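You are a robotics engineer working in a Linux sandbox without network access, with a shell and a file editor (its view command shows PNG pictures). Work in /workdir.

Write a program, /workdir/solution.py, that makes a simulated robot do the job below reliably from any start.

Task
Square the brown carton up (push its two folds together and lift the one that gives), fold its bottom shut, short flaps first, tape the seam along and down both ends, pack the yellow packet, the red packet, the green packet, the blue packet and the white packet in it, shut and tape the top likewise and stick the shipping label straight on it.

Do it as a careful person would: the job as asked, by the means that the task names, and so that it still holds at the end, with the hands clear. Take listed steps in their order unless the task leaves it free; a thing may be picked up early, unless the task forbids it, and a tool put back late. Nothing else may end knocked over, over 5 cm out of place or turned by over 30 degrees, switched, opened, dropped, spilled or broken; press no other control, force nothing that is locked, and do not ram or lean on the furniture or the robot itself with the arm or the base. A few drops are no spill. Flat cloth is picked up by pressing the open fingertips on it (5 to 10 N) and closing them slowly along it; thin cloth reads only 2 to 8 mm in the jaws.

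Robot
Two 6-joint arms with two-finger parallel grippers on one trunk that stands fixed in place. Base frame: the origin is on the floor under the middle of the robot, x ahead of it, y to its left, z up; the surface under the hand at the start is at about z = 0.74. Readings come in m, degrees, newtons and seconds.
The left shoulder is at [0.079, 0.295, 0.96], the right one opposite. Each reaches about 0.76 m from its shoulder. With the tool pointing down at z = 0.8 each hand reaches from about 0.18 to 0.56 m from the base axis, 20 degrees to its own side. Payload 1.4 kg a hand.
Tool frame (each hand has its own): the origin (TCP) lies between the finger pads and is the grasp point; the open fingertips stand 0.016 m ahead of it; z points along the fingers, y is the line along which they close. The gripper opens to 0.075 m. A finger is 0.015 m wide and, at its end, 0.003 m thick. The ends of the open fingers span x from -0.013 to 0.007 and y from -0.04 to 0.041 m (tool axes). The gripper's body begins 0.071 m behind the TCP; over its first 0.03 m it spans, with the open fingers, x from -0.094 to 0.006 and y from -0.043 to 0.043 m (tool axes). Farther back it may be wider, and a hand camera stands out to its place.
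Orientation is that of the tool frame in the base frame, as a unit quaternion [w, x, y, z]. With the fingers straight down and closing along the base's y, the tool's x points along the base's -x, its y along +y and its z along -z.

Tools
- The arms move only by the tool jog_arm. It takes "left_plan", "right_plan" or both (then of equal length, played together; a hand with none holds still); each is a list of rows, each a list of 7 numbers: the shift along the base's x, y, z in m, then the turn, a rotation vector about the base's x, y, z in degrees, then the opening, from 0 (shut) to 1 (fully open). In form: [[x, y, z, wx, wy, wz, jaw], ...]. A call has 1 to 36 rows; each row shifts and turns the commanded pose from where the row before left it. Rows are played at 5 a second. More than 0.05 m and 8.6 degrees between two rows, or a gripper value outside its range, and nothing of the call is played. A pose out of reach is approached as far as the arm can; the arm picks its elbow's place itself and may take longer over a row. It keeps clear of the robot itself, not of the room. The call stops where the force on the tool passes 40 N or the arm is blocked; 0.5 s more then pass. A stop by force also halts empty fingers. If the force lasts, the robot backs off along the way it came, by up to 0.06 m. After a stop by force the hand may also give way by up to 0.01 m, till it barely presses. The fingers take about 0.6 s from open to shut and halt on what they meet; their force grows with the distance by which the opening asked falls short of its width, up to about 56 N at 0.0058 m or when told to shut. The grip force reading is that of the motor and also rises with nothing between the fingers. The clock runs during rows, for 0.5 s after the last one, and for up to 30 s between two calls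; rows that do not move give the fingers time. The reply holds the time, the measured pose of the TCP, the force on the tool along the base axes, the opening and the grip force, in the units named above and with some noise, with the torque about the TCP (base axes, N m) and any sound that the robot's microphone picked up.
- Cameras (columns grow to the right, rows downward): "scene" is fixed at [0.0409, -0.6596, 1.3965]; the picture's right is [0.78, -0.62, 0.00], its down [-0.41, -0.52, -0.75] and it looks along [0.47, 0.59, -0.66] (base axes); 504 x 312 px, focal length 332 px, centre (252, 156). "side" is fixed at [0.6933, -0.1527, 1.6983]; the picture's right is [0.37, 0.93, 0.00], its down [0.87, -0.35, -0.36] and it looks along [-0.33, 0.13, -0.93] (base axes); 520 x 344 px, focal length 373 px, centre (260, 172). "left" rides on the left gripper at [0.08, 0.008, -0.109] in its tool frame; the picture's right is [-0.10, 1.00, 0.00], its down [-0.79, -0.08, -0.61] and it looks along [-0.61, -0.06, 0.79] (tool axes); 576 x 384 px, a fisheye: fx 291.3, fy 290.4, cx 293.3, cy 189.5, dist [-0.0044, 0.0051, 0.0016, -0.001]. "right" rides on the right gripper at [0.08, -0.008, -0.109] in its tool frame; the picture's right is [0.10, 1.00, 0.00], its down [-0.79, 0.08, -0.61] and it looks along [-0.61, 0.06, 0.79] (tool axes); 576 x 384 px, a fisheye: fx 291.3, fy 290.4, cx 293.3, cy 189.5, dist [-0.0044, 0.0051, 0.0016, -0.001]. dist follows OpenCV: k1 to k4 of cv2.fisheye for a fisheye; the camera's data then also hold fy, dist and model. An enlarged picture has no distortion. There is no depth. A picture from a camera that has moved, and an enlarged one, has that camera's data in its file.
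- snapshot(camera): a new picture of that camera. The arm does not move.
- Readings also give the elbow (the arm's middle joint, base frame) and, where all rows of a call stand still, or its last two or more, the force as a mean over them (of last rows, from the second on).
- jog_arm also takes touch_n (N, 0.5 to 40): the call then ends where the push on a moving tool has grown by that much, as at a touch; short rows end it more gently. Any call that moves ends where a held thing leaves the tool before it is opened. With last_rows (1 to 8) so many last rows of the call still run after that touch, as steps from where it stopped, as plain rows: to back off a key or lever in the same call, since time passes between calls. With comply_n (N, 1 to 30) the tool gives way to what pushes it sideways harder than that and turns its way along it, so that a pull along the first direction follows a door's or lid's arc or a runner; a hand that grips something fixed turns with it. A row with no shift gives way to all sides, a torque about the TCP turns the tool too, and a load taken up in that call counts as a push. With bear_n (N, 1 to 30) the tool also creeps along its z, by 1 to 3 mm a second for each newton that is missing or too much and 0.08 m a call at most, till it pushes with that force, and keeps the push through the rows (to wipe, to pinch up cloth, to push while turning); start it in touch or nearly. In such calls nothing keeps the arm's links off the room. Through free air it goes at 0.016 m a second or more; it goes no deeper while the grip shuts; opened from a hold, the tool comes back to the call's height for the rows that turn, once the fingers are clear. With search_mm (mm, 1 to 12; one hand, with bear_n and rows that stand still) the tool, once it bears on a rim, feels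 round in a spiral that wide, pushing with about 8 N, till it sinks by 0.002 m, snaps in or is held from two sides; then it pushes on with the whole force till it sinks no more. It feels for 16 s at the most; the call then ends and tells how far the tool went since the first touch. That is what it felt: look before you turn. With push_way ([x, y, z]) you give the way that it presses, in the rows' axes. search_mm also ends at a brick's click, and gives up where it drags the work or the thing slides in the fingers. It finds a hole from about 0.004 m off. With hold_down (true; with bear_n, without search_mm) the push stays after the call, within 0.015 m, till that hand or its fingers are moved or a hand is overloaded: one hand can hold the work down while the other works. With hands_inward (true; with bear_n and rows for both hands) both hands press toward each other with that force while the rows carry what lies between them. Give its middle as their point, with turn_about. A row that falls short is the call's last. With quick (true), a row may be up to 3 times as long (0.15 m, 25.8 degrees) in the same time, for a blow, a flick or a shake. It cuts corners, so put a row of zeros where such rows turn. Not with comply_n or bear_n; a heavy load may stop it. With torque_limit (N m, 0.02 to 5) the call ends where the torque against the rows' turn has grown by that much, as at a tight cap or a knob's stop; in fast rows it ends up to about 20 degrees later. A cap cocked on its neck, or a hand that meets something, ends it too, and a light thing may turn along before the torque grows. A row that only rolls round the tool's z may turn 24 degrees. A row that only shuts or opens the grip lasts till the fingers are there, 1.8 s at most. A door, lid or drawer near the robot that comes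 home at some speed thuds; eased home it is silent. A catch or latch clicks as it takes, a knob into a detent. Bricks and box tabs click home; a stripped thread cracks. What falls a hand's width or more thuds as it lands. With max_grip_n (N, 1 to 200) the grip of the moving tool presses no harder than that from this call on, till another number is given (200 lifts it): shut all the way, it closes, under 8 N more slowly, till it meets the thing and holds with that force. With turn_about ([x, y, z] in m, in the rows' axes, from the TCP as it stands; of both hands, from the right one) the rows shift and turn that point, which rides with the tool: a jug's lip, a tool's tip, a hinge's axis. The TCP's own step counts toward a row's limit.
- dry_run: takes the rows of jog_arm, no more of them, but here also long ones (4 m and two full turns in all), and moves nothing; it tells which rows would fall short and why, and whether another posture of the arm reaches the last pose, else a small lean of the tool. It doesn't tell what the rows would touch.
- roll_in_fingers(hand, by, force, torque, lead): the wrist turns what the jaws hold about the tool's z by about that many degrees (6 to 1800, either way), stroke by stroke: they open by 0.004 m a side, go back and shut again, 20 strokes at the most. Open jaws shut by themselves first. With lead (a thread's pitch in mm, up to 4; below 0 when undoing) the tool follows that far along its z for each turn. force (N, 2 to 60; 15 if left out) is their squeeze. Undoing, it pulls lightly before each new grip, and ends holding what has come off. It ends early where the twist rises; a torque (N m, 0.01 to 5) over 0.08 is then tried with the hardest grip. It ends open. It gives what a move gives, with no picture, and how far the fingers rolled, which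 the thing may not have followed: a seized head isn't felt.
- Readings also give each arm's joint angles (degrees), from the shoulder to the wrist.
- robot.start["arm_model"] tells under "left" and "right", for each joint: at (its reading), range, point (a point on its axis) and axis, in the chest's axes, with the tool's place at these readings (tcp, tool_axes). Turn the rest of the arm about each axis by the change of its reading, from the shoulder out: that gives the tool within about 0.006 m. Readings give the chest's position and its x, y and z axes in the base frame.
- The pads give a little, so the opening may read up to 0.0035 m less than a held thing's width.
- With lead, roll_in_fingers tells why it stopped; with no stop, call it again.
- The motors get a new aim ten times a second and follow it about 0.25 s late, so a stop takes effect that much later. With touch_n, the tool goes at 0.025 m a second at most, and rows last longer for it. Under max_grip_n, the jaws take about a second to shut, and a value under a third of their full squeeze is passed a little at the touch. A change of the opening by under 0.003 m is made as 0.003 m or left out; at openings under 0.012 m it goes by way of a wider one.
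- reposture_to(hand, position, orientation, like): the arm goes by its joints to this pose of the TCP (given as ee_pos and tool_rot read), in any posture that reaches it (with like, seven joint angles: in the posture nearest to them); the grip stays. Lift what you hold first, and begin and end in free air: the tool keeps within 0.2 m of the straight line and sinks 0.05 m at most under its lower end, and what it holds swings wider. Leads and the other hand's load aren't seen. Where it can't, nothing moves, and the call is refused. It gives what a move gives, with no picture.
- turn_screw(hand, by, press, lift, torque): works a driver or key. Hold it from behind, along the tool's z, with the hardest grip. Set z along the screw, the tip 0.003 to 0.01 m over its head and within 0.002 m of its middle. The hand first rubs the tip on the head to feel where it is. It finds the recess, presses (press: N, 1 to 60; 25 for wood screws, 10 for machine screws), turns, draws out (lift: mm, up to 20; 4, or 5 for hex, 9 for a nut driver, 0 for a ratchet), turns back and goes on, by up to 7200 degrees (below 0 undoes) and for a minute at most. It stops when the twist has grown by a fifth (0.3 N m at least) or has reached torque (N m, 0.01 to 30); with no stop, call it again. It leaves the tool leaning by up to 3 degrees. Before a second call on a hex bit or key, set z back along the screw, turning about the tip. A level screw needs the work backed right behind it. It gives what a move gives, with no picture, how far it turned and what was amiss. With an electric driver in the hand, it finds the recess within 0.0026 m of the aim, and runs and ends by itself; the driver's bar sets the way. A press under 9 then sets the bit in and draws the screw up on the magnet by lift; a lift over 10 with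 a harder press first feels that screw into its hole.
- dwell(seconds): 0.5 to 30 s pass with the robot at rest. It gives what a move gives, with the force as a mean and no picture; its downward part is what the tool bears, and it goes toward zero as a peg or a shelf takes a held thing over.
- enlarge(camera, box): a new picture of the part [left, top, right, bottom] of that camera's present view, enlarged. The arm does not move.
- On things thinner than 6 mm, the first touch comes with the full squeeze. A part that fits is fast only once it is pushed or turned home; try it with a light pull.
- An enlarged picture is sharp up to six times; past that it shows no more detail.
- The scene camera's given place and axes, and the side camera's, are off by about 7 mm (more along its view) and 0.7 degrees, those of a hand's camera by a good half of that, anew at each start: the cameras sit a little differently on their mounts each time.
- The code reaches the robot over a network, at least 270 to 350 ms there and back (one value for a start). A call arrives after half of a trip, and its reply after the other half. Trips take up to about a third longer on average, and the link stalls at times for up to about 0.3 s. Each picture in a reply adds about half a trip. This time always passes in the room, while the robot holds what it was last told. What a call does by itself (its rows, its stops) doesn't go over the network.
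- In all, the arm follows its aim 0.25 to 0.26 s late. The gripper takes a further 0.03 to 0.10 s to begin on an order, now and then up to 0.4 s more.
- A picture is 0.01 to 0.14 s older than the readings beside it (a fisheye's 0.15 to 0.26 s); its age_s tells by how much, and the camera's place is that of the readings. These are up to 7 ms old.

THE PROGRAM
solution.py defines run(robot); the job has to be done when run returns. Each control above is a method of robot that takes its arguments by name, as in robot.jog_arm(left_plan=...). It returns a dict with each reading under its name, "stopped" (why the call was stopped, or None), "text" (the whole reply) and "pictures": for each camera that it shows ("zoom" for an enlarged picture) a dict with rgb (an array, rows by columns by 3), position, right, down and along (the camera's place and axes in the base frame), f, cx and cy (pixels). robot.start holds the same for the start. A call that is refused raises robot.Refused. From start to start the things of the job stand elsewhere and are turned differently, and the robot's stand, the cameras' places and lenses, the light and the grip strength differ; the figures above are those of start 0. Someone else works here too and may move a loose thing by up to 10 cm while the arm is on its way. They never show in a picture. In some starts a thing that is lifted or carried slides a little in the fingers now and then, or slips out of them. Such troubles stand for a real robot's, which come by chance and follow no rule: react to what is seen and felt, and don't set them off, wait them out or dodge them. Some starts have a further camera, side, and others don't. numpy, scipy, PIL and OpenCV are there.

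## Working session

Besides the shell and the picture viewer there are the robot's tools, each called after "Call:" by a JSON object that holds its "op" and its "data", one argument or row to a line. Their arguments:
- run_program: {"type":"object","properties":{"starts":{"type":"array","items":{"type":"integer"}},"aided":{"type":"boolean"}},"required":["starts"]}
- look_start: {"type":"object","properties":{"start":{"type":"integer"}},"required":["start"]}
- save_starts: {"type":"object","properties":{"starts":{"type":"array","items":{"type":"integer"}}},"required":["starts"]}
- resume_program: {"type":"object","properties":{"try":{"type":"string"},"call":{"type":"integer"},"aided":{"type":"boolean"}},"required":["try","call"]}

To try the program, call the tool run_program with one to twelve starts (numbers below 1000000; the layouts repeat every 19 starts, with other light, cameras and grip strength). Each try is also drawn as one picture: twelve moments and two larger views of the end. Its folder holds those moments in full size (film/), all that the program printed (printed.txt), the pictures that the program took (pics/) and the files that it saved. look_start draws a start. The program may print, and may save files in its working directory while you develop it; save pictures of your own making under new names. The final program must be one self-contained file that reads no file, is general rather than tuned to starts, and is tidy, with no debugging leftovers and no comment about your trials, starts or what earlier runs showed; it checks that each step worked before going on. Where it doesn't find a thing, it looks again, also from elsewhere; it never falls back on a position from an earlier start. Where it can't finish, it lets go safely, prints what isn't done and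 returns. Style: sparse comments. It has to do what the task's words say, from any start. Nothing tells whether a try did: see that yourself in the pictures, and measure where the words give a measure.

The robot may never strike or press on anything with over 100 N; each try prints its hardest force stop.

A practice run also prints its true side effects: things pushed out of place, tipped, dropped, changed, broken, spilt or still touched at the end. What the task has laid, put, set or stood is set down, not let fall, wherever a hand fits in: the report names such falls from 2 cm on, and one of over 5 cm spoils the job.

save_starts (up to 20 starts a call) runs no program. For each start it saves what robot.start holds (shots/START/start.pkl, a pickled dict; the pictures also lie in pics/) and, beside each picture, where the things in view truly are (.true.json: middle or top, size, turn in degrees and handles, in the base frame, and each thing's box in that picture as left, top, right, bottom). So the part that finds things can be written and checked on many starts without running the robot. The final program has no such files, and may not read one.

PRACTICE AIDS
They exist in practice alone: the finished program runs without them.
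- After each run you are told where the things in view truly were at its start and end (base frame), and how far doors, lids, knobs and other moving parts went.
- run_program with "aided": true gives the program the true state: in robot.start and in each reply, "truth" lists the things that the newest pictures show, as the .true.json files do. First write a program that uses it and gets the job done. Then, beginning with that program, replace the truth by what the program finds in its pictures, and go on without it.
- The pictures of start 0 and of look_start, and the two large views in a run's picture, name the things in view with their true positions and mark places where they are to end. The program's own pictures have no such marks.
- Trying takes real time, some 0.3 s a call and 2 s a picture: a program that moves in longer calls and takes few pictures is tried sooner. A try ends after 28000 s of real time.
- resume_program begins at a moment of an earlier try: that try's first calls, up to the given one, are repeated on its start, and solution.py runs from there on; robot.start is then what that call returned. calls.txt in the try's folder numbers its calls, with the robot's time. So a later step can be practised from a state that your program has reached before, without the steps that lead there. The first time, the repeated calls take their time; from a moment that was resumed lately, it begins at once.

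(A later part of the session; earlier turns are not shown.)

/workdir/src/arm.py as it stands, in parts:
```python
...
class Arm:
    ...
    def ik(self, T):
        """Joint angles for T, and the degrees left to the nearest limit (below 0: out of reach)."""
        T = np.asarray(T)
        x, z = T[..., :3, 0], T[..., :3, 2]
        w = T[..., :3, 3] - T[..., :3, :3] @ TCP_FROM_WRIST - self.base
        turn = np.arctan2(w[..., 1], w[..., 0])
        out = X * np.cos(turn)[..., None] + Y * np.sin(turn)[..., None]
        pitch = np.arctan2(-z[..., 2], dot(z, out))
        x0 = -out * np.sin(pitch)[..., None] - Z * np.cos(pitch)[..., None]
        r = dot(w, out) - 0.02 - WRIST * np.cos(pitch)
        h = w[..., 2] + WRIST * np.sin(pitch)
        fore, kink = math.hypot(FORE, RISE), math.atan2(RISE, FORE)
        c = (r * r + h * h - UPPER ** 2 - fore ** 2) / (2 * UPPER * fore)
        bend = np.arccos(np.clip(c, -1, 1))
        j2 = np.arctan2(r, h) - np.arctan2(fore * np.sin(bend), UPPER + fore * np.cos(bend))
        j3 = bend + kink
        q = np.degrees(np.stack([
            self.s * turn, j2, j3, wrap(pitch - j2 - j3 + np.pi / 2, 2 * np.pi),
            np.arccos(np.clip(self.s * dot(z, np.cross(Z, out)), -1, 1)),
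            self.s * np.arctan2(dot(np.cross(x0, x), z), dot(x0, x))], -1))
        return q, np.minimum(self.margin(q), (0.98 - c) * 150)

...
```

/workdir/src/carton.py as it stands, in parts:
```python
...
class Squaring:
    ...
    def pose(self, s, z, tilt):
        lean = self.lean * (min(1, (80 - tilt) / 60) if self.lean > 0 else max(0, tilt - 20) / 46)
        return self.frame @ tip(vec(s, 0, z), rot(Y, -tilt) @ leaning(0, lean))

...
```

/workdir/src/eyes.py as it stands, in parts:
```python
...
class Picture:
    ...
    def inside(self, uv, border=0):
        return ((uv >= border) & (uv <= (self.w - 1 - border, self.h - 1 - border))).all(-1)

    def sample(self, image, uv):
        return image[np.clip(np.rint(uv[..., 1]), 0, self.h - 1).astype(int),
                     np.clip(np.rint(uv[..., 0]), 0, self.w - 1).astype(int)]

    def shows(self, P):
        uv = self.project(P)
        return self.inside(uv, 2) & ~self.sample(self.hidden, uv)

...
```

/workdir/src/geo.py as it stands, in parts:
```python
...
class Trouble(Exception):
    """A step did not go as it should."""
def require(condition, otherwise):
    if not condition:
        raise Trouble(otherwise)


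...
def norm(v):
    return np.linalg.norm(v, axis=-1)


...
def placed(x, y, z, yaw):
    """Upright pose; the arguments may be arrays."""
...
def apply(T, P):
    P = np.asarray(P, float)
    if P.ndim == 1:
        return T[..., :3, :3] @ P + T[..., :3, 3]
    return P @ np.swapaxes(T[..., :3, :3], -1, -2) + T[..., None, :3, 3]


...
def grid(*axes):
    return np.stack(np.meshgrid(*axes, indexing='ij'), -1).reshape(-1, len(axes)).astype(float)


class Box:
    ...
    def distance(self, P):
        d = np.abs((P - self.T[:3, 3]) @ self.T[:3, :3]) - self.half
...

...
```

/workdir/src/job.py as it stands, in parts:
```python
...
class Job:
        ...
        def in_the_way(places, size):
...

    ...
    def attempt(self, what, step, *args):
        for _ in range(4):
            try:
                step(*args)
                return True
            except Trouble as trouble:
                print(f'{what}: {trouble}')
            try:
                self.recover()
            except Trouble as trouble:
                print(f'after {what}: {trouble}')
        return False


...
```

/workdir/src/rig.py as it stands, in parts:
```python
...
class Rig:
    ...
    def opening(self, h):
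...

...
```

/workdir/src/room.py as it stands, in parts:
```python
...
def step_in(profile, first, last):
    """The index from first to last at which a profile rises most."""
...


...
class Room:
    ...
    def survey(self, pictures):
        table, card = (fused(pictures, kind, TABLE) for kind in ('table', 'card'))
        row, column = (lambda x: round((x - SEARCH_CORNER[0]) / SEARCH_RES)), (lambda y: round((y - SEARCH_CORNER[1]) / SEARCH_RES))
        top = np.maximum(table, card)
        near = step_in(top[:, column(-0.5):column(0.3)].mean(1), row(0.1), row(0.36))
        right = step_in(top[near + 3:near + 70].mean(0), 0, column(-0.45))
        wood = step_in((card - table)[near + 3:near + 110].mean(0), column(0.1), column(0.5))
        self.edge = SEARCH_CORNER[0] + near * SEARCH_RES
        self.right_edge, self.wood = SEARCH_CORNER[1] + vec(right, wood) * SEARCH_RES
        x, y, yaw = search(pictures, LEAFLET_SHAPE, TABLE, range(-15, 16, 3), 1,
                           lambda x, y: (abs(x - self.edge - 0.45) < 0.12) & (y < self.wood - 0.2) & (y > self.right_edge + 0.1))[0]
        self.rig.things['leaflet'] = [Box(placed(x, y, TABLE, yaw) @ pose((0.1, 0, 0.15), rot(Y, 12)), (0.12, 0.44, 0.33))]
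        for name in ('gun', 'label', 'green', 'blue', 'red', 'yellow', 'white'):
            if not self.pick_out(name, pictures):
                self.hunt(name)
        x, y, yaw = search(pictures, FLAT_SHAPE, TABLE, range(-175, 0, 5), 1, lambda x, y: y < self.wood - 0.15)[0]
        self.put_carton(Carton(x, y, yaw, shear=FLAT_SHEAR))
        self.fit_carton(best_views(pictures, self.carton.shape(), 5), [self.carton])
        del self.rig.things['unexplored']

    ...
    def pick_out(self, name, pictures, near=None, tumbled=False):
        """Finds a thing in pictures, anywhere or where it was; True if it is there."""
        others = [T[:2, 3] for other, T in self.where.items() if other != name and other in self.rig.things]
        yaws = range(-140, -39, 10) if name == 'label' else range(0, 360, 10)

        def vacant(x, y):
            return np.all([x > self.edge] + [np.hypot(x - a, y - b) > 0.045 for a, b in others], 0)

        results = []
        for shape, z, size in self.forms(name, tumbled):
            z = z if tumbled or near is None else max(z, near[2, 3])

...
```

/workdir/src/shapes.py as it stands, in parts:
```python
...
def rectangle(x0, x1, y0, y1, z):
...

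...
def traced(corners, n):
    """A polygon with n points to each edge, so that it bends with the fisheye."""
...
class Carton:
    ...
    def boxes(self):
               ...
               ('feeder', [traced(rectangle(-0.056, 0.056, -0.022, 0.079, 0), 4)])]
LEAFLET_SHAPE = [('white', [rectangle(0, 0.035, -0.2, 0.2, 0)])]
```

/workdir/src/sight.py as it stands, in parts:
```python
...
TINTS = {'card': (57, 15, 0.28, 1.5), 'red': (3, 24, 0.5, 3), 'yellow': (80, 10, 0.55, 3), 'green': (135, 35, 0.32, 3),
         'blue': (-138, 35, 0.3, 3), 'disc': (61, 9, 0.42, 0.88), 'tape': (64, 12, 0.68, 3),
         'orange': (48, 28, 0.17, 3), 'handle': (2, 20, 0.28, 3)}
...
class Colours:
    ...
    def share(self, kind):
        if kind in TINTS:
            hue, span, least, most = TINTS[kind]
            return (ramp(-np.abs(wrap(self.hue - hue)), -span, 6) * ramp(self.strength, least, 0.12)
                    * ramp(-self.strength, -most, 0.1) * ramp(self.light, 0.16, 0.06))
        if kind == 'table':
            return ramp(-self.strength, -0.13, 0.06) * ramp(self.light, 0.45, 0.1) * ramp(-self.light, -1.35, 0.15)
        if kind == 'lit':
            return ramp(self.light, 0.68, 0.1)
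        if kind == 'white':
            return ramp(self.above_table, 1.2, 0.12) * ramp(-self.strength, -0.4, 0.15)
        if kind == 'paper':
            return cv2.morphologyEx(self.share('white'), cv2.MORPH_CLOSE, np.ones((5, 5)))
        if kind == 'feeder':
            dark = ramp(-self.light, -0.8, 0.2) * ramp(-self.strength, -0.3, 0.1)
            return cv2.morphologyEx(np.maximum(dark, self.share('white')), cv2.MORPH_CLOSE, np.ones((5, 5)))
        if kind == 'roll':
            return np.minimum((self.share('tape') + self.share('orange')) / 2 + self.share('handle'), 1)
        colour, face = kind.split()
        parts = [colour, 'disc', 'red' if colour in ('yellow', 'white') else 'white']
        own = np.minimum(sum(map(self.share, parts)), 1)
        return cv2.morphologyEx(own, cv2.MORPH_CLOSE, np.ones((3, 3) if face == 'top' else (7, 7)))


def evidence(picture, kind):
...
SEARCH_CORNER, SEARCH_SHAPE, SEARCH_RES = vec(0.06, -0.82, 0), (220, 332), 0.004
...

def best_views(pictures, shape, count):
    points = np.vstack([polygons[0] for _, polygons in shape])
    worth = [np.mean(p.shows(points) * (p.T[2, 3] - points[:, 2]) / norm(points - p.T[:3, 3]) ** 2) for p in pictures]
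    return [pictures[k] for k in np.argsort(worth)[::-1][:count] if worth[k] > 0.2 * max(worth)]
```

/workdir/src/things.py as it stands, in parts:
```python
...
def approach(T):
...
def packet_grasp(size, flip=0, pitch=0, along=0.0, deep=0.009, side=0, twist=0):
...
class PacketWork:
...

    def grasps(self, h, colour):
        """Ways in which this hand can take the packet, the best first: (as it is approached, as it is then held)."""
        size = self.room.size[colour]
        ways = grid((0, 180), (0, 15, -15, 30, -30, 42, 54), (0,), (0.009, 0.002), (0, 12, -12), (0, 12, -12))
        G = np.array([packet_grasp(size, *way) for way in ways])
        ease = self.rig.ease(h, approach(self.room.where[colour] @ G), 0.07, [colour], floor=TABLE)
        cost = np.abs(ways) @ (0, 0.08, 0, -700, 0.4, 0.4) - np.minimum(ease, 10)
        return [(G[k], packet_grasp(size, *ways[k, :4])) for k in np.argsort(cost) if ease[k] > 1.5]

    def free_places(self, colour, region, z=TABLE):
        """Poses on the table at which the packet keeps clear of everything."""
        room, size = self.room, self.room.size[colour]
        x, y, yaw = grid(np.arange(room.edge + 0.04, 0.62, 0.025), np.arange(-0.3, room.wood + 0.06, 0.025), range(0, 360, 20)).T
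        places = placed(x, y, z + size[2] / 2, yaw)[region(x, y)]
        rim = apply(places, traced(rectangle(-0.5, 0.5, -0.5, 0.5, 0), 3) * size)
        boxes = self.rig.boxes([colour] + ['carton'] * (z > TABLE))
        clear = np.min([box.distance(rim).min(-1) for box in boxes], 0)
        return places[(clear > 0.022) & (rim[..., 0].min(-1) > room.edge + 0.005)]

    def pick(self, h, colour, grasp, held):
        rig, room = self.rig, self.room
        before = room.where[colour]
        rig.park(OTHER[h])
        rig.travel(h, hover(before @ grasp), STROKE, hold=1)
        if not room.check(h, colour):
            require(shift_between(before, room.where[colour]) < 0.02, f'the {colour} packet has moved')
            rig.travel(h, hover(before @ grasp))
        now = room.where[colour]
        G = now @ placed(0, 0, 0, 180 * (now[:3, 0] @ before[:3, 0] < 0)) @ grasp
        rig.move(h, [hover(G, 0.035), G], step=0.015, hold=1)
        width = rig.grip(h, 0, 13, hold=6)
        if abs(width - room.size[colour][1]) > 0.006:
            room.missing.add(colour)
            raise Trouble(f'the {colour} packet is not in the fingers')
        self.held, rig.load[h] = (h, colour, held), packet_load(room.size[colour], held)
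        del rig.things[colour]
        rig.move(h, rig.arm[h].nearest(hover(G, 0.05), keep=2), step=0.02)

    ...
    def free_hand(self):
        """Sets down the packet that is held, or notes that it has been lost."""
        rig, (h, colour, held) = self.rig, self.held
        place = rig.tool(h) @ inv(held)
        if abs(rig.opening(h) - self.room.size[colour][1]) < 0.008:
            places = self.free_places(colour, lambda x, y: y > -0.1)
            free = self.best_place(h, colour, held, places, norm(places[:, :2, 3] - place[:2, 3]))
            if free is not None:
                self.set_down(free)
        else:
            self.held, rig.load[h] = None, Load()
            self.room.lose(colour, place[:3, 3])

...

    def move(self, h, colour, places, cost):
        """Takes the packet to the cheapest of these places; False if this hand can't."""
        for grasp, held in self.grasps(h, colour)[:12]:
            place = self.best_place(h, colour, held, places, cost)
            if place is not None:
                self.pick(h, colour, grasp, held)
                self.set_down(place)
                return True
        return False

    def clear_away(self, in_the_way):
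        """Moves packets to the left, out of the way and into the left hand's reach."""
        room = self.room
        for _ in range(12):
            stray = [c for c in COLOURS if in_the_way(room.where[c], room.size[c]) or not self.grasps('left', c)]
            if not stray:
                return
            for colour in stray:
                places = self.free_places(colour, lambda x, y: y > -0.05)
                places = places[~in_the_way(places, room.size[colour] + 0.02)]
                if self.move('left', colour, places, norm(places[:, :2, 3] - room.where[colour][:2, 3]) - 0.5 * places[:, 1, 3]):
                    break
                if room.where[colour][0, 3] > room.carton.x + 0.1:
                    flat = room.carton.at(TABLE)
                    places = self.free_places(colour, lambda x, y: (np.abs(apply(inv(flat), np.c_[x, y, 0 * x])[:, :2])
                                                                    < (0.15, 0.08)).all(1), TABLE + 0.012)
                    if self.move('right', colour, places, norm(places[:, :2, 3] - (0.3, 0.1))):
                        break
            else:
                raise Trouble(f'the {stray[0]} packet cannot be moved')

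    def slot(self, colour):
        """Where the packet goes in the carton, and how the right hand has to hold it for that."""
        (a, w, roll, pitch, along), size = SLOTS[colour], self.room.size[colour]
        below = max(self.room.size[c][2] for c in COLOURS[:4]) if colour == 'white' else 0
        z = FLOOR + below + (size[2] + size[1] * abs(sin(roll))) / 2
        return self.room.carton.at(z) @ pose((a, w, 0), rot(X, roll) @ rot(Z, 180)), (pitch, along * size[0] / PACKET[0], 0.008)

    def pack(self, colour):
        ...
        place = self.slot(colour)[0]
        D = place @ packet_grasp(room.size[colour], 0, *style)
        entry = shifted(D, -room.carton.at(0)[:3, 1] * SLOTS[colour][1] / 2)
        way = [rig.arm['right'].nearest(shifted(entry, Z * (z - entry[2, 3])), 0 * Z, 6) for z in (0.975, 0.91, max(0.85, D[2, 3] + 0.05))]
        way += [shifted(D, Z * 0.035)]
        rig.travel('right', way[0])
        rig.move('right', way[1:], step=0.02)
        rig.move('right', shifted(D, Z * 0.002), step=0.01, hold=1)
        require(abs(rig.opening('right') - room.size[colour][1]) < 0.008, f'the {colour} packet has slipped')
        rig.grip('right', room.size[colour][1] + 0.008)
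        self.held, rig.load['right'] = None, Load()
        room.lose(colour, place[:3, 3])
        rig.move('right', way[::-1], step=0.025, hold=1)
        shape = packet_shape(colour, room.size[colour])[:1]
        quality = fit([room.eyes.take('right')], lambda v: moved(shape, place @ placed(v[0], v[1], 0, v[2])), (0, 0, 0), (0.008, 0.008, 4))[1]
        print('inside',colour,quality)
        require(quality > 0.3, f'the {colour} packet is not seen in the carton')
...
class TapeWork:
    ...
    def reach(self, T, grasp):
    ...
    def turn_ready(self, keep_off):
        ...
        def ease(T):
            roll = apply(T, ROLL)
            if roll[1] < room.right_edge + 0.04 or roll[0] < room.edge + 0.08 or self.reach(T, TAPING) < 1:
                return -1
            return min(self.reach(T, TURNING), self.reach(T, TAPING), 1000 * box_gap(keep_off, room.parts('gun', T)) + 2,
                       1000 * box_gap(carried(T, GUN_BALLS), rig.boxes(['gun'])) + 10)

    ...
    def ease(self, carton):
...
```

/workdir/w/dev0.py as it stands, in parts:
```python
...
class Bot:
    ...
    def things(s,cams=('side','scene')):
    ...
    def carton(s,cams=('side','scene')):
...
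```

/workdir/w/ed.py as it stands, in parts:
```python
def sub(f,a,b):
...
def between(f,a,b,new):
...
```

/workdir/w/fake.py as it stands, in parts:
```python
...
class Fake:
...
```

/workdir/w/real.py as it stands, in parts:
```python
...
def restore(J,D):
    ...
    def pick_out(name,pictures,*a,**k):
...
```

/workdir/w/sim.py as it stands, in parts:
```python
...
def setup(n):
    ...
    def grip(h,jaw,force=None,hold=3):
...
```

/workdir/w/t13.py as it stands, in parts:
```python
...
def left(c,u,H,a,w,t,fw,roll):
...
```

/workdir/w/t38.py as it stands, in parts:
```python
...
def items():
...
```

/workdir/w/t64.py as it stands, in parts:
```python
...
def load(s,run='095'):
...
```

View /workdir/m.png

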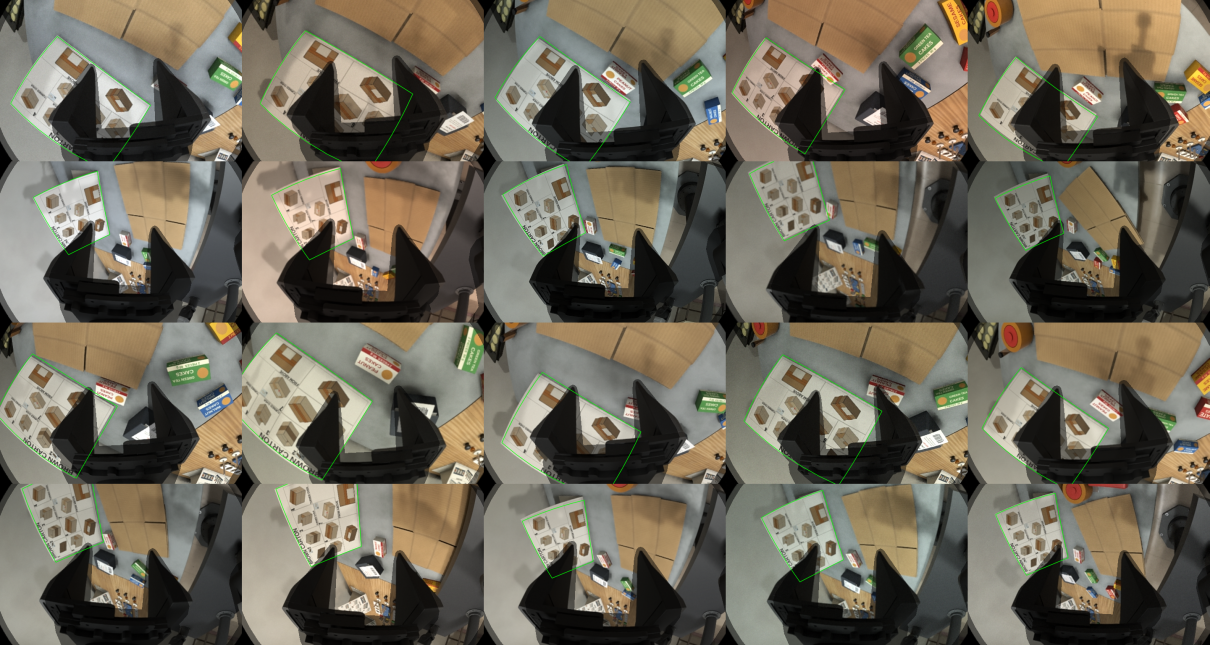

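```bash
cd /workdir/w; cat > e1.py <<'E'
from ed import *
sub('shapes',"LEAFLET_SHAPE = [('white', [rectangle(0, 0.035, -0.2, 0.2, 0)])]","LEAFLET_SLOPE = pose(R=rot(Y, -60))")
sub('sight','''def best_views(''','''def leaflet_among(pictures, places):
    """The pose at which the leaning sheet is most plainly lighter inside its rim than outside."""
    rims = [apply(places @ LEAFLET_SLOPE, traced(rectangle(-d, 0.297 + d, -0.21 - d, 0.21 + d, 0), 6)) for d in (-0.012, 0.012)]
    score = np.zeros(len(places))
    for p in pictures:
        if p.shows(rims[0].mean(0)).mean() > 0.2:
            light = np.where(p.hidden, np.nan, np.log(cv2.blur(p.rgb[..., 0], (3, 3)) + np.float32(8)))
            inner, outer = map(p.project, rims)
            step = np.clip(p.sample(light, inner) - p.sample(light, outer), -0.15, 0.15)
            score += np.nansum(step * (p.inside(inner) & p.inside(outer)), -1)
    return places[score.argmax()]


def best_views(''')
between('room','        right = step_in(top',"        for name in ('gun', 'label'",'''        wood = step_in((card - table)[near + 3:near + 110].mean(0), column(0.1), column(0.5))
        right = step_in(top[near + 3:near + 70].mean(0), wood - 235, wood - 215)
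        self.edge = SEARCH_CORNER[0] + near * SEARCH_RES
        self.right_edge, self.wood = SEARCH_CORNER[1] + vec(right, wood) * SEARCH_RES
        x, y, yaw = grid(self.edge + np.arange(0.36, 0.6, 0.012), self.wood - np.arange(0.25, 0.72, 0.015), range(-15, 16, 3)).T
        sheet = leaflet_among(pictures, placed(x, y, TABLE, yaw)) @ LEAFLET_SLOPE
        self.rig.things['leaflet'] = [Box(sheet @ pose((0.15, 0, -0.045)), (0.32, 0.44, 0.1))]
''')
sub('arm','''        c = (r * r + h * h - UPPER ** 2 - fore ** 2) / (2 * UPPER * fore)
''','''        c, unshifted = (((r + out @ d) ** 2 + (h + d[2]) ** 2 - UPPER ** 2 - fore ** 2) / (2 * UPPER * fore) for d in (0 * Z, self.shift))
''')
sub('arm','(0.98 - c) * 150)','(0.98 - np.maximum(c, unshifted)) * 150)')
sub('things',"rig.boxes(['gun'])) + 10)","rig.boxes(['gun'])) + 4)")
E
python3 e1.py; cat ed.py; sed -n 95,112p ../src/room.py; cat sim.py
```

```text
def sub(f,a,b):
    f='/workdir/src/'+f+'.py' if '/' not in f else f
    s=open(f).read(); assert s.count(a)==1,(f,a,s.count(a)); open(f,'w').write(s.replace(a,b))
def between(f,a,b,new):
    f='/workdir/src/'+f+'.py' if '/' not in f else f
    s=open(f).read(); i=s.index(a); j=s.index(b,i) if b else len(s); open(f,'w').write(s[:i]+new+s[j:])
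        return [traced(rectangle(0.1, 1.2, self.wood - 0.005, 1, TABLE), 10)] + [p for box in boxes for p in outline(box)]

    def survey(self, pictures):
        table, card = (fused(pictures, kind, TABLE) for kind in ('table', 'card'))
        row, column = (lambda x: round((x - SEARCH_CORNER[0]) / SEARCH_RES)), (lambda y: round((y - SEARCH_CORNER[1]) / SEARCH_RES))
        top = np.maximum(table, card)
        near = step_in(top[:, column(-0.5):column(0.3)].mean(1), row(0.1), row(0.36))
        wood = step_in((card - table)[near + 3:near + 110].mean(0), column(0.1), column(0.5))
        right = step_in(top[near + 3:near + 70].mean(0), wood - 235, wood - 215)
        self.edge = SEARCH_CORNER[0] + near * SEARCH_RES
        self.right_edge, self.wood = SEARCH_CORNER[1] + vec(right, wood) * SEARCH_RES
        x, y, yaw = grid(self.edge + np.arange(0.36, 0.6, 0.012), self.wood - np.arange(0.25, 0.72, 0.015), range(-15, 16, 3)).T
        sheet = leaflet_among(pictures, placed(x, y, TABLE, yaw)) @ LEAFLET_SLOPE
        self.rig.things['leaflet'] = [Box(sheet @ pose((0.15, 0, -0.045)), (0.32, 0.44, 0.1))]
        for name in ('gun', 'label', 'green', 'blue', 'red', 'yellow', 'white'):
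            if not self.pick_out(name, pictures):
                self.hunt(name)
        x, y, yaw = search(pictures, FLAT_SHAPE, TABLE, range(-175, 0, 5), 1, lambda x, y: y < self.wood - 0.15)[0]
"""kinematic rehearsal of the whole job: beliefs are truth"""
from ld import *
import job, room, carton, things, geo, rig as rigm
from job import *
def gunof(n):
    T=truth2(n)
    if 'red tape gun' in T: t=T['red tape gun']; return placed(*t['centre'],t['yaw'])
    c=T['brown carton']; p=apply(placed(*c['centre'],c['yaw']),vec(.29,0,0)); return placed(p[0]-.02,p[1]-.085,.769,4)
EDGE={4:.312,18:.316,3:.264,5:.264,10:.264}
def setup(n):
    f=Fake(n); J=Job(f); R=J.room; T=truth2(n); r=J.rig
    R.edge=EDGE.get(n,.16); R.put('gun',gunof(n)); R.right_edge=R.where['gun'][1,3]-.12; R.wood=T['shipping label']['centre'][1]+.13
    for c in COLOURS: t=T[c+' packet']; R.put(c,placed(*t['centre'],t['yaw']))
    t=T['shipping label']; R.put('label',placed(*t['centre'],t['yaw']))
    t=T['brown carton']; p=apply(placed(*t['centre'],t['yaw']),X*.0855); R.put_carton(Carton(p[0],p[1],t['yaw'],shear=87))
    r.things['leaflet']=[Box(placed(max(R.edge+.44,T['white packet']['centre'][0]+.08),-.17,TABLE,0)@pose((0.1,0,0.15),rot(Y,12)),(0.12,0.44,0.33))]; del r.things['unexplored']
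    R.again=R.pick_out=lambda *a:True; R.fit_carton=lambda p,g,*a:R.put_carton(g[0]) or True; J.tape.sight=lambda:None; R.on_top=lambda k,*a:1; R.tell_way_up=lambda:None; sk=J.tape.stroke; J.tape.stroke=lambda *a,**k:sk(*a,**k)+'rip rip snap'; J.carton.squeeze=lambda a:.03; R.eyes.take=lambda h:type('P',(),dict(T=r.tool(h)@R.eyes.mount[h]))
    r.grip0=r.grip
    def grip(h,jaw,force=None,hold=3):
        if jaw==0 and force: jaw={13:.05,200:.022}.get(force,.003)
        r.grip0(h,jaw,force,hold); return jaw
    r.grip=grip
    return f,J
def wrapfits():
    f0=carton.first_that_fits
    def f1(options,ease,enough,what):
        o=f0(options,ease,enough,what); e=ease(o)
        if e<enough: LOG.append('%s %.0f'%(what[:12],e))
        return o
    carton.first_that_fits=things.first_that_fits=f1
LOG=[]
_req=carton.require
def _r(ok,msg):
    if not any(w in msg for w in ('not flat under','does not go down')): _req(ok,msg)
carton.require=things.require=_r
if __name__=='__main__':
  import traceback; wrapfits()
  for n in map(int,sys.argv[1:]):
    f,J=setup(n); LOG.clear(); t0=time.process_time(); ts=[]
    for o,name in((J.packets,'pick'),(J.carton,'slide')):
        def w(*a,g=getattr(o,name),name=name): LOG.append(a[0][0]+a[1][0].upper() if name=='pick' else 'slide(%.2f %.2f %.0f)'%(a[0].x,a[0].y,a[0].yaw)); return g(*a)
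        setattr(o,name,w)
    for k,(what,step,*a) in enumerate(J.steps()[1:]):
        try: step(*a); ts.append(round(f.t)); LOG.append('|')
        except Trouble as e: print(n,'FAIL',what,':',e,[l.name+':%d'%l.lineno for l in traceback.extract_tb(e.__traceback__)[1:]]); break
    print(n,' '.join(LOG),'t',ts[-1:], 'cpu %.0f'%(time.process_time()-t0),flush=True)
```

```bash
cd /workdir/w; cat > t67.py <<'E'
from sim import *
import pickle
for s in range(11):
    D=pickle.load(open('/workdir/states/survey%d.pkl'%s,'rb')); print(s,[ (D['rig']['arm'][h].shift*1000).round().astype(int).tolist() for h in HANDS],end=' ')
print()
ways=grid((0,180),(0,15,-15,30,-30,42,-42,54),(0,.025,-.025),(0.009,.003),(0,12,-12,20,-20),(0,12,-12,22,-22,32,-32))
G=np.array([packet_grasp(PACKET,*w) for w in ways])
for n in (2,3,4,5,6,10,11,13,14,15,16,18):
    f,J=setup(n); R=J.room; r=J.rig; W=R.where['white']
    r.things['leaflet']=[Box(placed(max(W[0,3]+.06,R.edge+.43),R.wood-.49,TABLE,0)@LEAFLET_SLOPE@pose((0.15,0,-0.045)),(0.32,0.44,0.1))]
    for sh in (0,.02):
      s=''
      for h in HANDS:
        r.arm[h].shift=X*sh
        e=r.ease(h,approach(W@G),.07,['white'],floor=TABLE)
        cost=np.abs(ways)@(0,.05,100,-300,.4,.4); k=np.argmin(np.where(e>1.5,cost,999))
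        s+=' %s %s e%.0f'%(h[0],ways[k].tolist() if e[k]>1.5 else None,e[k])
      print(n,sh,s)
E
python3 t67.py
```

```text
0 [[6, -2, 4], [5, -5, 1]] 1 [[0, -1, 7], [14, 2, 0]] 2 [[0, 9, 4], [21, 3, -2]] 3 [[-1, 0, 4], [-7, -2, 4]] 4 [[15, -4, 4], [5, -2, 3]] 5 [[6, -2, 4], [0, 2, 3]] 6 [[10, -2, 1], [0, 1, 4]] 7 [[12, -5, 1], [-4, -9, 5]] 8 [[20, -6, -1], [-3, -3, 3]] 9 [[-10, -4, 7], [-4, 2, 3]] 10 [[4, 0, 5], [3, 4, 3]] 
2 0  l [180.0, -30.0, 0.0, 0.003, -20.0, 0.0] e3 r [0.0, -30.0, 0.0, 0.009, 0.0, 0.0] e6
2 0.02  l [0.0, 54.0, 0.0, 0.009, 0.0, 32.0] e10 r [180.0, 54.0, 0.0, 0.009, 0.0, 0.0] e10
3 0  l None e-292 r [180.0, -30.0, 0.0, 0.009, 0.0, 0.0] e2
3 0.02  l None e-318 r [0.0, 42.0, 0.0, 0.009, -12.0, 0.0] e3
4 0  l None e-264 r [180.0, 54.0, 0.025, 0.003, -12.0, 0.0] e2
4 0.02  l None e-291 r [180.0, 54.0, 0.025, 0.003, -20.0, 0.0] e5
5 0  l None e-281 r [180.0, -30.0, 0.0, 0.009, 0.0, 0.0] e2
5 0.02  l None e-308 r [0.0, 54.0, 0.0, 0.009, 0.0, 0.0] e10
6 0  l [180.0, 54.0, 0.025, 0.009, 0.0, 12.0] e3 r [0.0, 42.0, 0.0, 0.009, 0.0, -22.0] e2
6 0.02  l [180.0, 54.0, 0.025, 0.009, 0.0, 22.0] e2 r [180.0, -30.0, 0.0, 0.003, 0.0, -22.0] e5
10 0  l [180.0, 54.0, 0.025, 0.009, 0.0, 12.0] e2 r [0.0, 54.0, 0.0, 0.009, 0.0, 0.0] e6
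10 0.02  l [180.0, 54.0, 0.0, 0.009, 12.0, 12.0] e4 r [0.0, 42.0, 0.0, 0.009, -12.0, 0.0] e3
11 0  l [180.0, 42.0, 0.0, 0.009, 0.0, 22.0] e4 r [0.0, 54.0, 0.0, 0.009, -12.0, 0.0] e3
11 0.02  l [180.0, 42.0, 0.0, 0.009, 0.0, 22.0] e4 r [0.0, 42.0, 0.0, 0.003, -20.0, 0.0] e4
13 0  l [0.0, -30.0, 0.025, 0.003, -20.0, 0.0] e2 r [0.0, 30.0, 0.0, 0.009, 0.0, 0.0] e9
13 0.02  l None e-134 r [0.0, 42.0, 0.0, 0.009, 0.0, 0.0] e10
14 0  l [0.0, 54.0, 0.025, 0.003, 20.0, 32.0] e5 r [180.0, 15.0, 0.0, 0.009, 0.0, 0.0] e9
14 0.02  l None e-280 r [180.0, 30.0, 0.0, 0.009, 0.0, 0.0] e9
15 0  l [0.0, 54.0, 0.0, 0.009, 0.0, 12.0] e8 r [0.0, 0.0, 0.0, 0.009, 0.0, 0.0] e9
15 0.02  l [0.0, 54.0, 0.025, 0.009, 0.0, 12.0] e9 r [0.0, 0.0, 0.0, 0.009, 0.0, 0.0] e9
16 0  l [0.0, 0.0, -0.025, 0.009, -12.0, 0.0] e2 r [0.0, 15.0, 0.0, 0.009, 0.0, 0.0] e9
16 0.02  l [0.0, -15.0, 0.0, 0.003, -12.0, 0.0] e3 r [0.0, 15.0, 0.0, 0.009, 0.0, 0.0] e9
18 0  l None e-302 r [0.0, 54.0, 0.0, 0.003, -20.0, -12.0] e5
18 0.02  l None e-330 r [0.0, 54.0, 0.0, 0.003, -20.0, -22.0] e5
```

```bash
cd /workdir/w; cat > e1.py <<'E'
from ed import *
between('things','    def grasps(self, h, colour):','    def free_places','''    def grasps(self, h, colour, awkward=True):
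        """Ways in which this hand can take the packet, the best first: (as it is approached, as it is then held)."""
        size, slants = self.room.size[colour], (0, 12, -12, 21, -21)[:5 if awkward else 3]
        ways = grid((0, 180), (0, 15, -15, 30, -30, 42, 54)[:7 if awkward else 6], (0, size[0] / 4), (0.009, 0.003), slants, slants)
        G = np.array([packet_grasp(size, *way) for way in ways])
        ease = self.rig.ease(h, approach(self.room.where[colour] @ G), floor=TABLE)
        cost = np.abs(ways) @ (0, 0.08, 100, -700, 0.4, 0.4) - np.minimum(ease, 10)
        return [(G[k], packet_grasp(size, *ways[k, :4])) for k in np.argsort(cost) if ease[k] > (1.5 if awkward else 4)]

    def gripped(self, h, colour):
        return -0.007 < self.rig.opening(h) - self.room.size[colour][1] < 0.018

''')
sub('things','''        width = rig.grip(h, 0, 13, hold=6)
        if abs(width - room.size[colour][1]) > 0.006:
''','''        rig.grip(h, 0, 13, hold=6)
        if not self.gripped(h, colour):
''')
sub('things','if abs(rig.opening(h) - self.room.size[colour][1]) < 0.008:','if self.gripped(h, colour):')
sub('things',"require(abs(rig.opening('right') - room.size[colour][1]) < 0.008,","require(self.gripped('right', colour),")
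sub('things','''    def move(self, h, colour, places, cost):''','''    def move(self, h, colour, places, cost, awkward=True):''')
sub('things','self.grasps(h, colour)[:12]','self.grasps(h, colour, awkward)[:12]')
between('things','    def clear_away','    def slot','''    def fetch(self, colour):
        """The right hand lays a packet from beyond the flat carton on it, for the left."""
        room, flat = self.room, self.room.carton.at(TABLE)
        if room.carton.shear < 80 or room.where[colour][0, 3] < room.carton.x + 0.1:
            return False
        places = self.free_places(colour, lambda x, y: (np.abs(apply(inv(flat), np.c_[x, y, 0 * x])[:, :2]) < (0.15, 0.08)).all(1), TABLE + 0.012)
        return self.move('right', colour, places, norm(places[:, :2, 3] - (0.3, 0.1)))

    def clear_away(self, in_the_way):
        """Moves packets to the left, out of the way and into the left hand's reach."""
        room = self.room
        for _ in range(12):
            stray = [c for c in COLOURS if in_the_way(room.where[c], room.size[c]) or not self.grasps('left', c, False)]
            if not stray:
                return
            for colour in stray:
                places = self.free_places(colour, lambda x, y: y > -0.05)
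                places = places[~in_the_way(places, room.size[colour] + 0.02)]
                cost = norm(places[:, :2, 3] - room.where[colour][:2, 3]) - 0.5 * places[:, 1, 3] + np.maximum(places[:, 0, 3] - 0.5, 0)
                if self.move('left', colour, places, cost, False) or self.fetch(colour) or self.move('left', colour, places, cost):
                    break
            else:
                raise Trouble(f'the {stray[0]} packet cannot be moved')

''')
sub('job','for _ in range(4):\n            try:\n                step','for _ in range(6):\n            try:\n                step')
E
python3 e1.py
cat > t68.py <<'E'
"""regression of pick_out on saved pictures"""
from ld import *
import pickle, real, room as roomm
from job import *
f0=roomm.fit; Q=[]
def fit(*a,**k): v=f0(*a,**k); Q.append(v[1]); return v
roomm.fit=fit
J=Job(Fake(0)); out=[]
for f in sorted(sum((glob.glob('/workdir/runs/%s*/see*.pkl'%a) for a in sys.argv[1:]),[])):
    pics,name,a,k,D,T=pickle.load(open(f,'rb'))
    if name not in COLOURS: continue
    real.restore(J,D); Q.clear(); ok=J.room.pick_out(name,pics,*a,**k); t=T.get(real.NAMES[name])
    e=norm(J.room.where[name][:2,3]-t['centre'][:2])*1000 if t and ok else -1
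    out.append((max(Q,default=0),e))
    if not ok or e>6 or e<0 or max(Q)<.62: print(f[14:],name,len(pics),[x is not None and x is not False for x in a],ok,'q%.2f e%.0f'%out[-1],t and t.get('tilt'))
o=np.array(out); print(len(o),'median q',np.median(o[:,0]),'median err',np.median(o[:,1]))
E
python3 t68.py 095 080
```

```text
080_start3/see77.pkl white 1 [True] True q0.57 e5 0
080_start3/see87.pkl white 1 [True] True q0.57 e1 2
080_start5/see77.pkl white 1 [True] True q0.54 e2 0
080_start5/see87.pkl white 1 [True] True q0.59 e1 2
095_start2/see68.pkl white 1 [True] True q0.83 e24 0
095_start2/see72.pkl white 3 [False, True] True q0.69 e298 0
095_start6/see302.pkl red 1 [True] True q0.52 e1 0
095_start6/see76.pkl white 1 [True] True q0.67 e6 0
095_start9/see254.pkl red 1 [True] True q0.58 e3 0
095_start9/see269.pkl green 1 [True] True q0.69 e7 0
61 median q 0.7754635810852051 median err 2.330303949823566
```

```bash
cd /workdir/w; cat > e1.py <<'E'
from ed import *
sub('sight',"'disc': (61, 9, 0.42, 0.88)","'ochre': (61, 9, 0.42, 0.88)")
sub('sight',"""        if kind == 'table':""","""        if kind == 'disc':
            ochre = self.share('ochre')
            return ochre * (1 - cv2.dilate(np.float32(cv2.blur(self.share('card'), (71, 71)) > 0.85), np.ones((91, 91))))
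        if kind == 'table':""")
E
cp ../src/sight.py /tmp/sight0.py; python3 e1.py; python3 t68.py 095 080
cat > t69.py <<'E'
from ld import *
import pickle, real
from job import *
rows=[]
for f,c in (('080_start3/see87','white'),('095_start6/see302','red'),('095_start9/see254','red'),('095_start2/see72','white')):
    pics,name,a,k,D,T=pickle.load(open('/workdir/runs/%s.pkl'%f,'rb')); p=pics[-1]
    g=lambda k:np.repeat(((evidence(p,k)+1)*127).astype(np.uint8)[...,None],3,2)
    rows.append(np.hstack([p.rgb[...,::-1],g(c+' top'),g('ochre'),g('disc')]))
    C=p.colours
cv2.imwrite('/workdir/m.png',cv2.resize(np.vstack(rows),None,fx=.5,fy=.5,interpolation=cv2.INTER_AREA))
E
python3 t69.py
```

```text
080_start3/see77.pkl white 1 [True] True q0.57 e5 0
080_start3/see87.pkl white 1 [True] False q0.47 e-1 2
080_start5/see77.pkl white 1 [True] True q0.54 e2 0
080_start5/see87.pkl white 1 [True] False q0.44 e-1 2
095_start2/see68.pkl white 1 [True] True q0.83 e24 0
095_start2/see72.pkl white 3 [False, True] True q0.77 e298 0
095_start6/see302.pkl red 1 [True] False q0.45 e-1 0
095_start6/see368.pkl white 1 [True] False q0.49 e-1 0
095_start6/see76.pkl white 1 [True] True q0.67 e6 0
095_start6/see89.pkl white 3 [True, False] True q0.60 e1 0
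095_start9/see254.pkl red 1 [True] True q0.58 e3 0
095_start9/see269.pkl green 1 [True] True q0.69 e7 0
095_start9/see294.pkl blue 1 [True] True q0.52 e1 0
61 median q 0.77362459897995 median err 2.330303949823566
```

View /workdir/m.png

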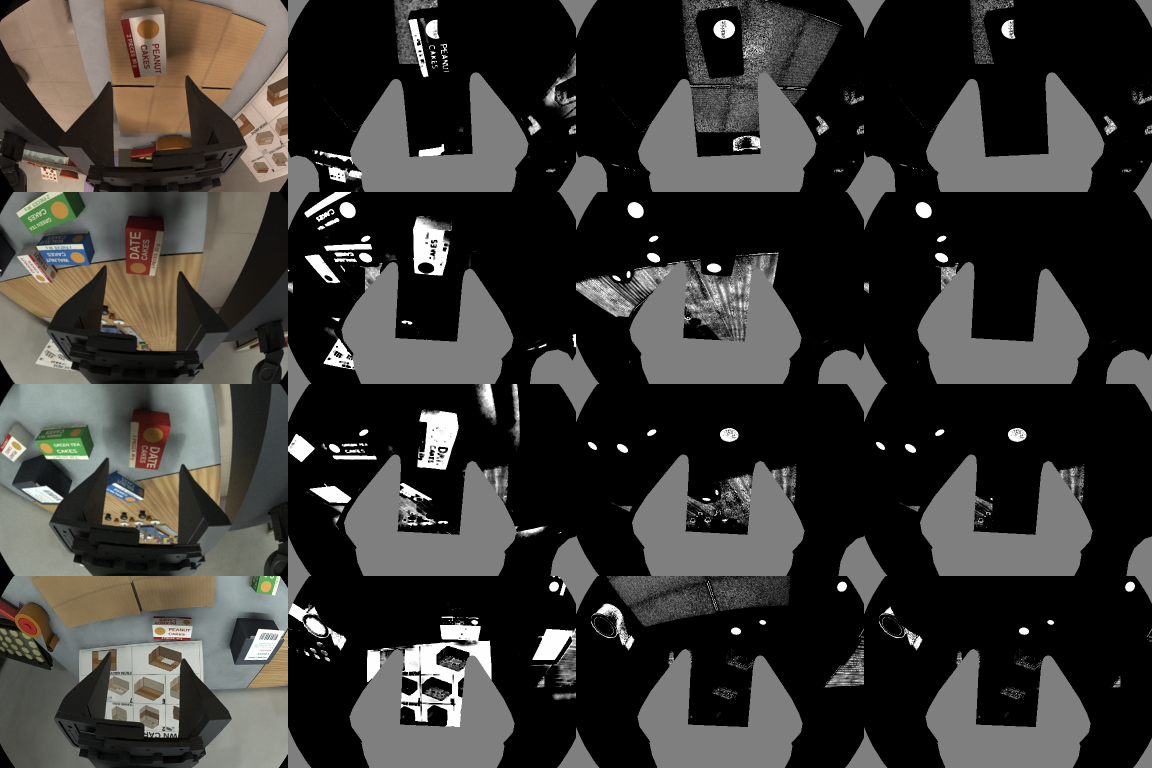

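```bash
cd /workdir/w; cp /tmp/sight0.py ../src/sight.py; cat > e1.py <<'E'
from ed import *
sub('room',"""        others = [T[:2, 3] for other, T in self.where.items() if other != name and other in self.rig.things]
""","""        others = self.rig.boxes((name, 'carton', 'unexplored', *self.missing))
""")
sub('room',"""[np.hypot(x - a, y - b) > 0.045 for a, b in others], 0)""","""[box.distance(np.stack([x, y, 0 * x + TABLE + 0.02], -1)) > 0.012 for box in others], 0)""")
E
python3 e1.py; python3 t68.py 095_start2; cd ..; ./lc 095_start1/ '== step 5' 45 230 2>/dev/null || true; awk '/== step 4/,0' runs/095_start1/log.txt | cut -c1-220 | head -40
```

```text
095_start2/see68.pkl white 1 [True] True q0.83 e24 0
095_start2/see72.pkl white 3 [False, True] True q0.69 e298 0
3 median q 0.810502827167511 median err 23.726542860012675
== step 4 standing it up call 90 t226
  #100 fit True q0.73 (0.380 -0.187 -81 sh-0 L e0 n0 f0) err[ 0 13  0] dyaw-0.3 tilt0 bW=100 lW=80 rW=80 cpu0.1
  #111 fit True q0.93 (0.405 -0.181 -42 sh12 S e0 n0 f0) err[ 5  1 -1] dyaw0.3 tilt90 bW=101 lW=79 rW=79 cpu0.1
   now (0.405 -0.181 -42 sh12 S e0 n0 f0) err[ 5  1 -1] dyaw0.3 tilt90 bW=101 lW=79 rW=79
== step 5 folding the bottom call 114 t293
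  #122 fit True q0.85 (0.373 -0.153 -39 sh0 S e60 n0 f0) err[ 1  1 -1] dyaw-1.1 tilt90 bW=92 lB=57 lW=88 rB=12 rW=88 cpu0.2
   >> 340s ['the right forearm leant on something, up to 11 N']
   >> 342s ['the right forearm leant on something, up to 11 N']
   >> 346s ['the right forearm leant on something, up to 12 N']
   >> 349s ['the right forearm leant on something, up to 12 N']
   >> 351s ['the right forearm leant on something, up to 9 N']
!! TROUBLE folding the bottom : stopped in row 2 (left hand): the held thing left the tool; the commanded pose is now the measured one ['fold:70', 'fold_flaps:387', 'fold_near:343', 'move:118', 'play:113'] call 133
   t360 l p[ 0.282 -0.125  0.996] e[ 5. -7. 38.] er8.6 F[-0.4 -0.2  1.3] o0.0328 g7 q[ 55  12 140 -57  81  61]
   t360 r p[ 0.444 -0.162  0.986] e[0. 0. 0.] er0.0 F[-1.2  0.  -0.1] o0.0000 g38 q[13 28 68 78 84 51]
  #143 fit True q0.64 (0.405 -0.164 -52 sh0 S e60 n5 f0) err[ 5 -5 -1] dyaw0.6 tilt90 bT=6 bW=90 lB=57 lW=90 rB=8 rW=90 cpu0.2
  #153 fit True q0.64 (0.377 -0.182 -44 sh0 S e60 n5 f0) err[ 1 -2 -1] dyaw-0.1 tilt90 bT=6 bW=92 lB=57 lW=88 rB=12 rW=88 cpu0.1
  #161 fit True q0.81 (0.341 -0.136 -48 sh0 S e63 n5 f0) err[ 2  2 -1] dyaw0.4 tilt90 bW=92 lB=57 lW=88 rB=12 rW=88 cpu0.2
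  #165 fit True q0.66 (0.342 -0.139 -48 sh0 S e30 n5 f0) err[ 3 -1 -1] dyaw0.2 tilt90 bW=92 lB=57 lW=88 rB=12 rW=88 cpu0.3
!! TROUBLE folding the bottom : the near flap jams ['fold:70', 'fold_flaps:387', 'fold_near:336', 'require:26'] call 171
   t462 l p[ 0.25  -0.103  1.016] e[ 6. -6. 44.] er9.2 F[-3.2 -1.4  5.7] o0.0074 g17 q[ 56  -2 139 -35  76  43]
   t462 r p[ 0.336 -0.073  0.932] e[3. 5. 6.] er1.9 F[-3.2 -0.2  2.9] o0.0000 g44 q[ 16  16 114  44  47  59]
  #180 fit True q0.65 (0.354 -0.148 -59 sh0 S e30 n6 f-6) err[  2 -11  -1] dyaw-0.8 tilt90 bT=9 bW=89 lB=57 lW=91 rB=12 rW=91 cpu0.2
   >> 487s ['left hand out of reach, approached as far as the arm can: row 4 (row 4: joint 4 at its end (1 is at the shoulder); short by 0.005 m and 1.0 degrees)']
!! TROUBLE folding the bottom : left hand out of reach, approached as far as the arm can: row 4 (row 4: joint 4 at its end (1 is at the shoulder); short by 0.005 m and 1.0 degrees) ['fold:66', 'place_for:215', 'slide:199
   t487 l p[0.224 0.009 1.141] e[0. 0. 0.] er0.0 F[-1.3  4.2 -6.6] o0.0003 g0 q[ 68   4  67  85  92 -64]
   t487 r p[ 0.441 -0.286  0.951] e[3. 2. 7.] er0.4 F[0.3 0.8 2.2] o0.0750 g0 q[-6 31 73 81 83 52]
  #191 fit True q0.62 (0.354 -0.141 -58 sh0 S e30 n5 f-4) err[ 2 -3 -1] dyaw0.2 tilt90 bW=89 lB=57 lW=91 rB=12 rW=91 cpu0.2
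   now (0.354 -0.141 -58 sh0 S e30 n5 f-4) err[ 2 -3 -1] dyaw0.2 tilt90 bW=89 lB=57 lW=91 rB=12 rW=91
STOPPED at step 5
```

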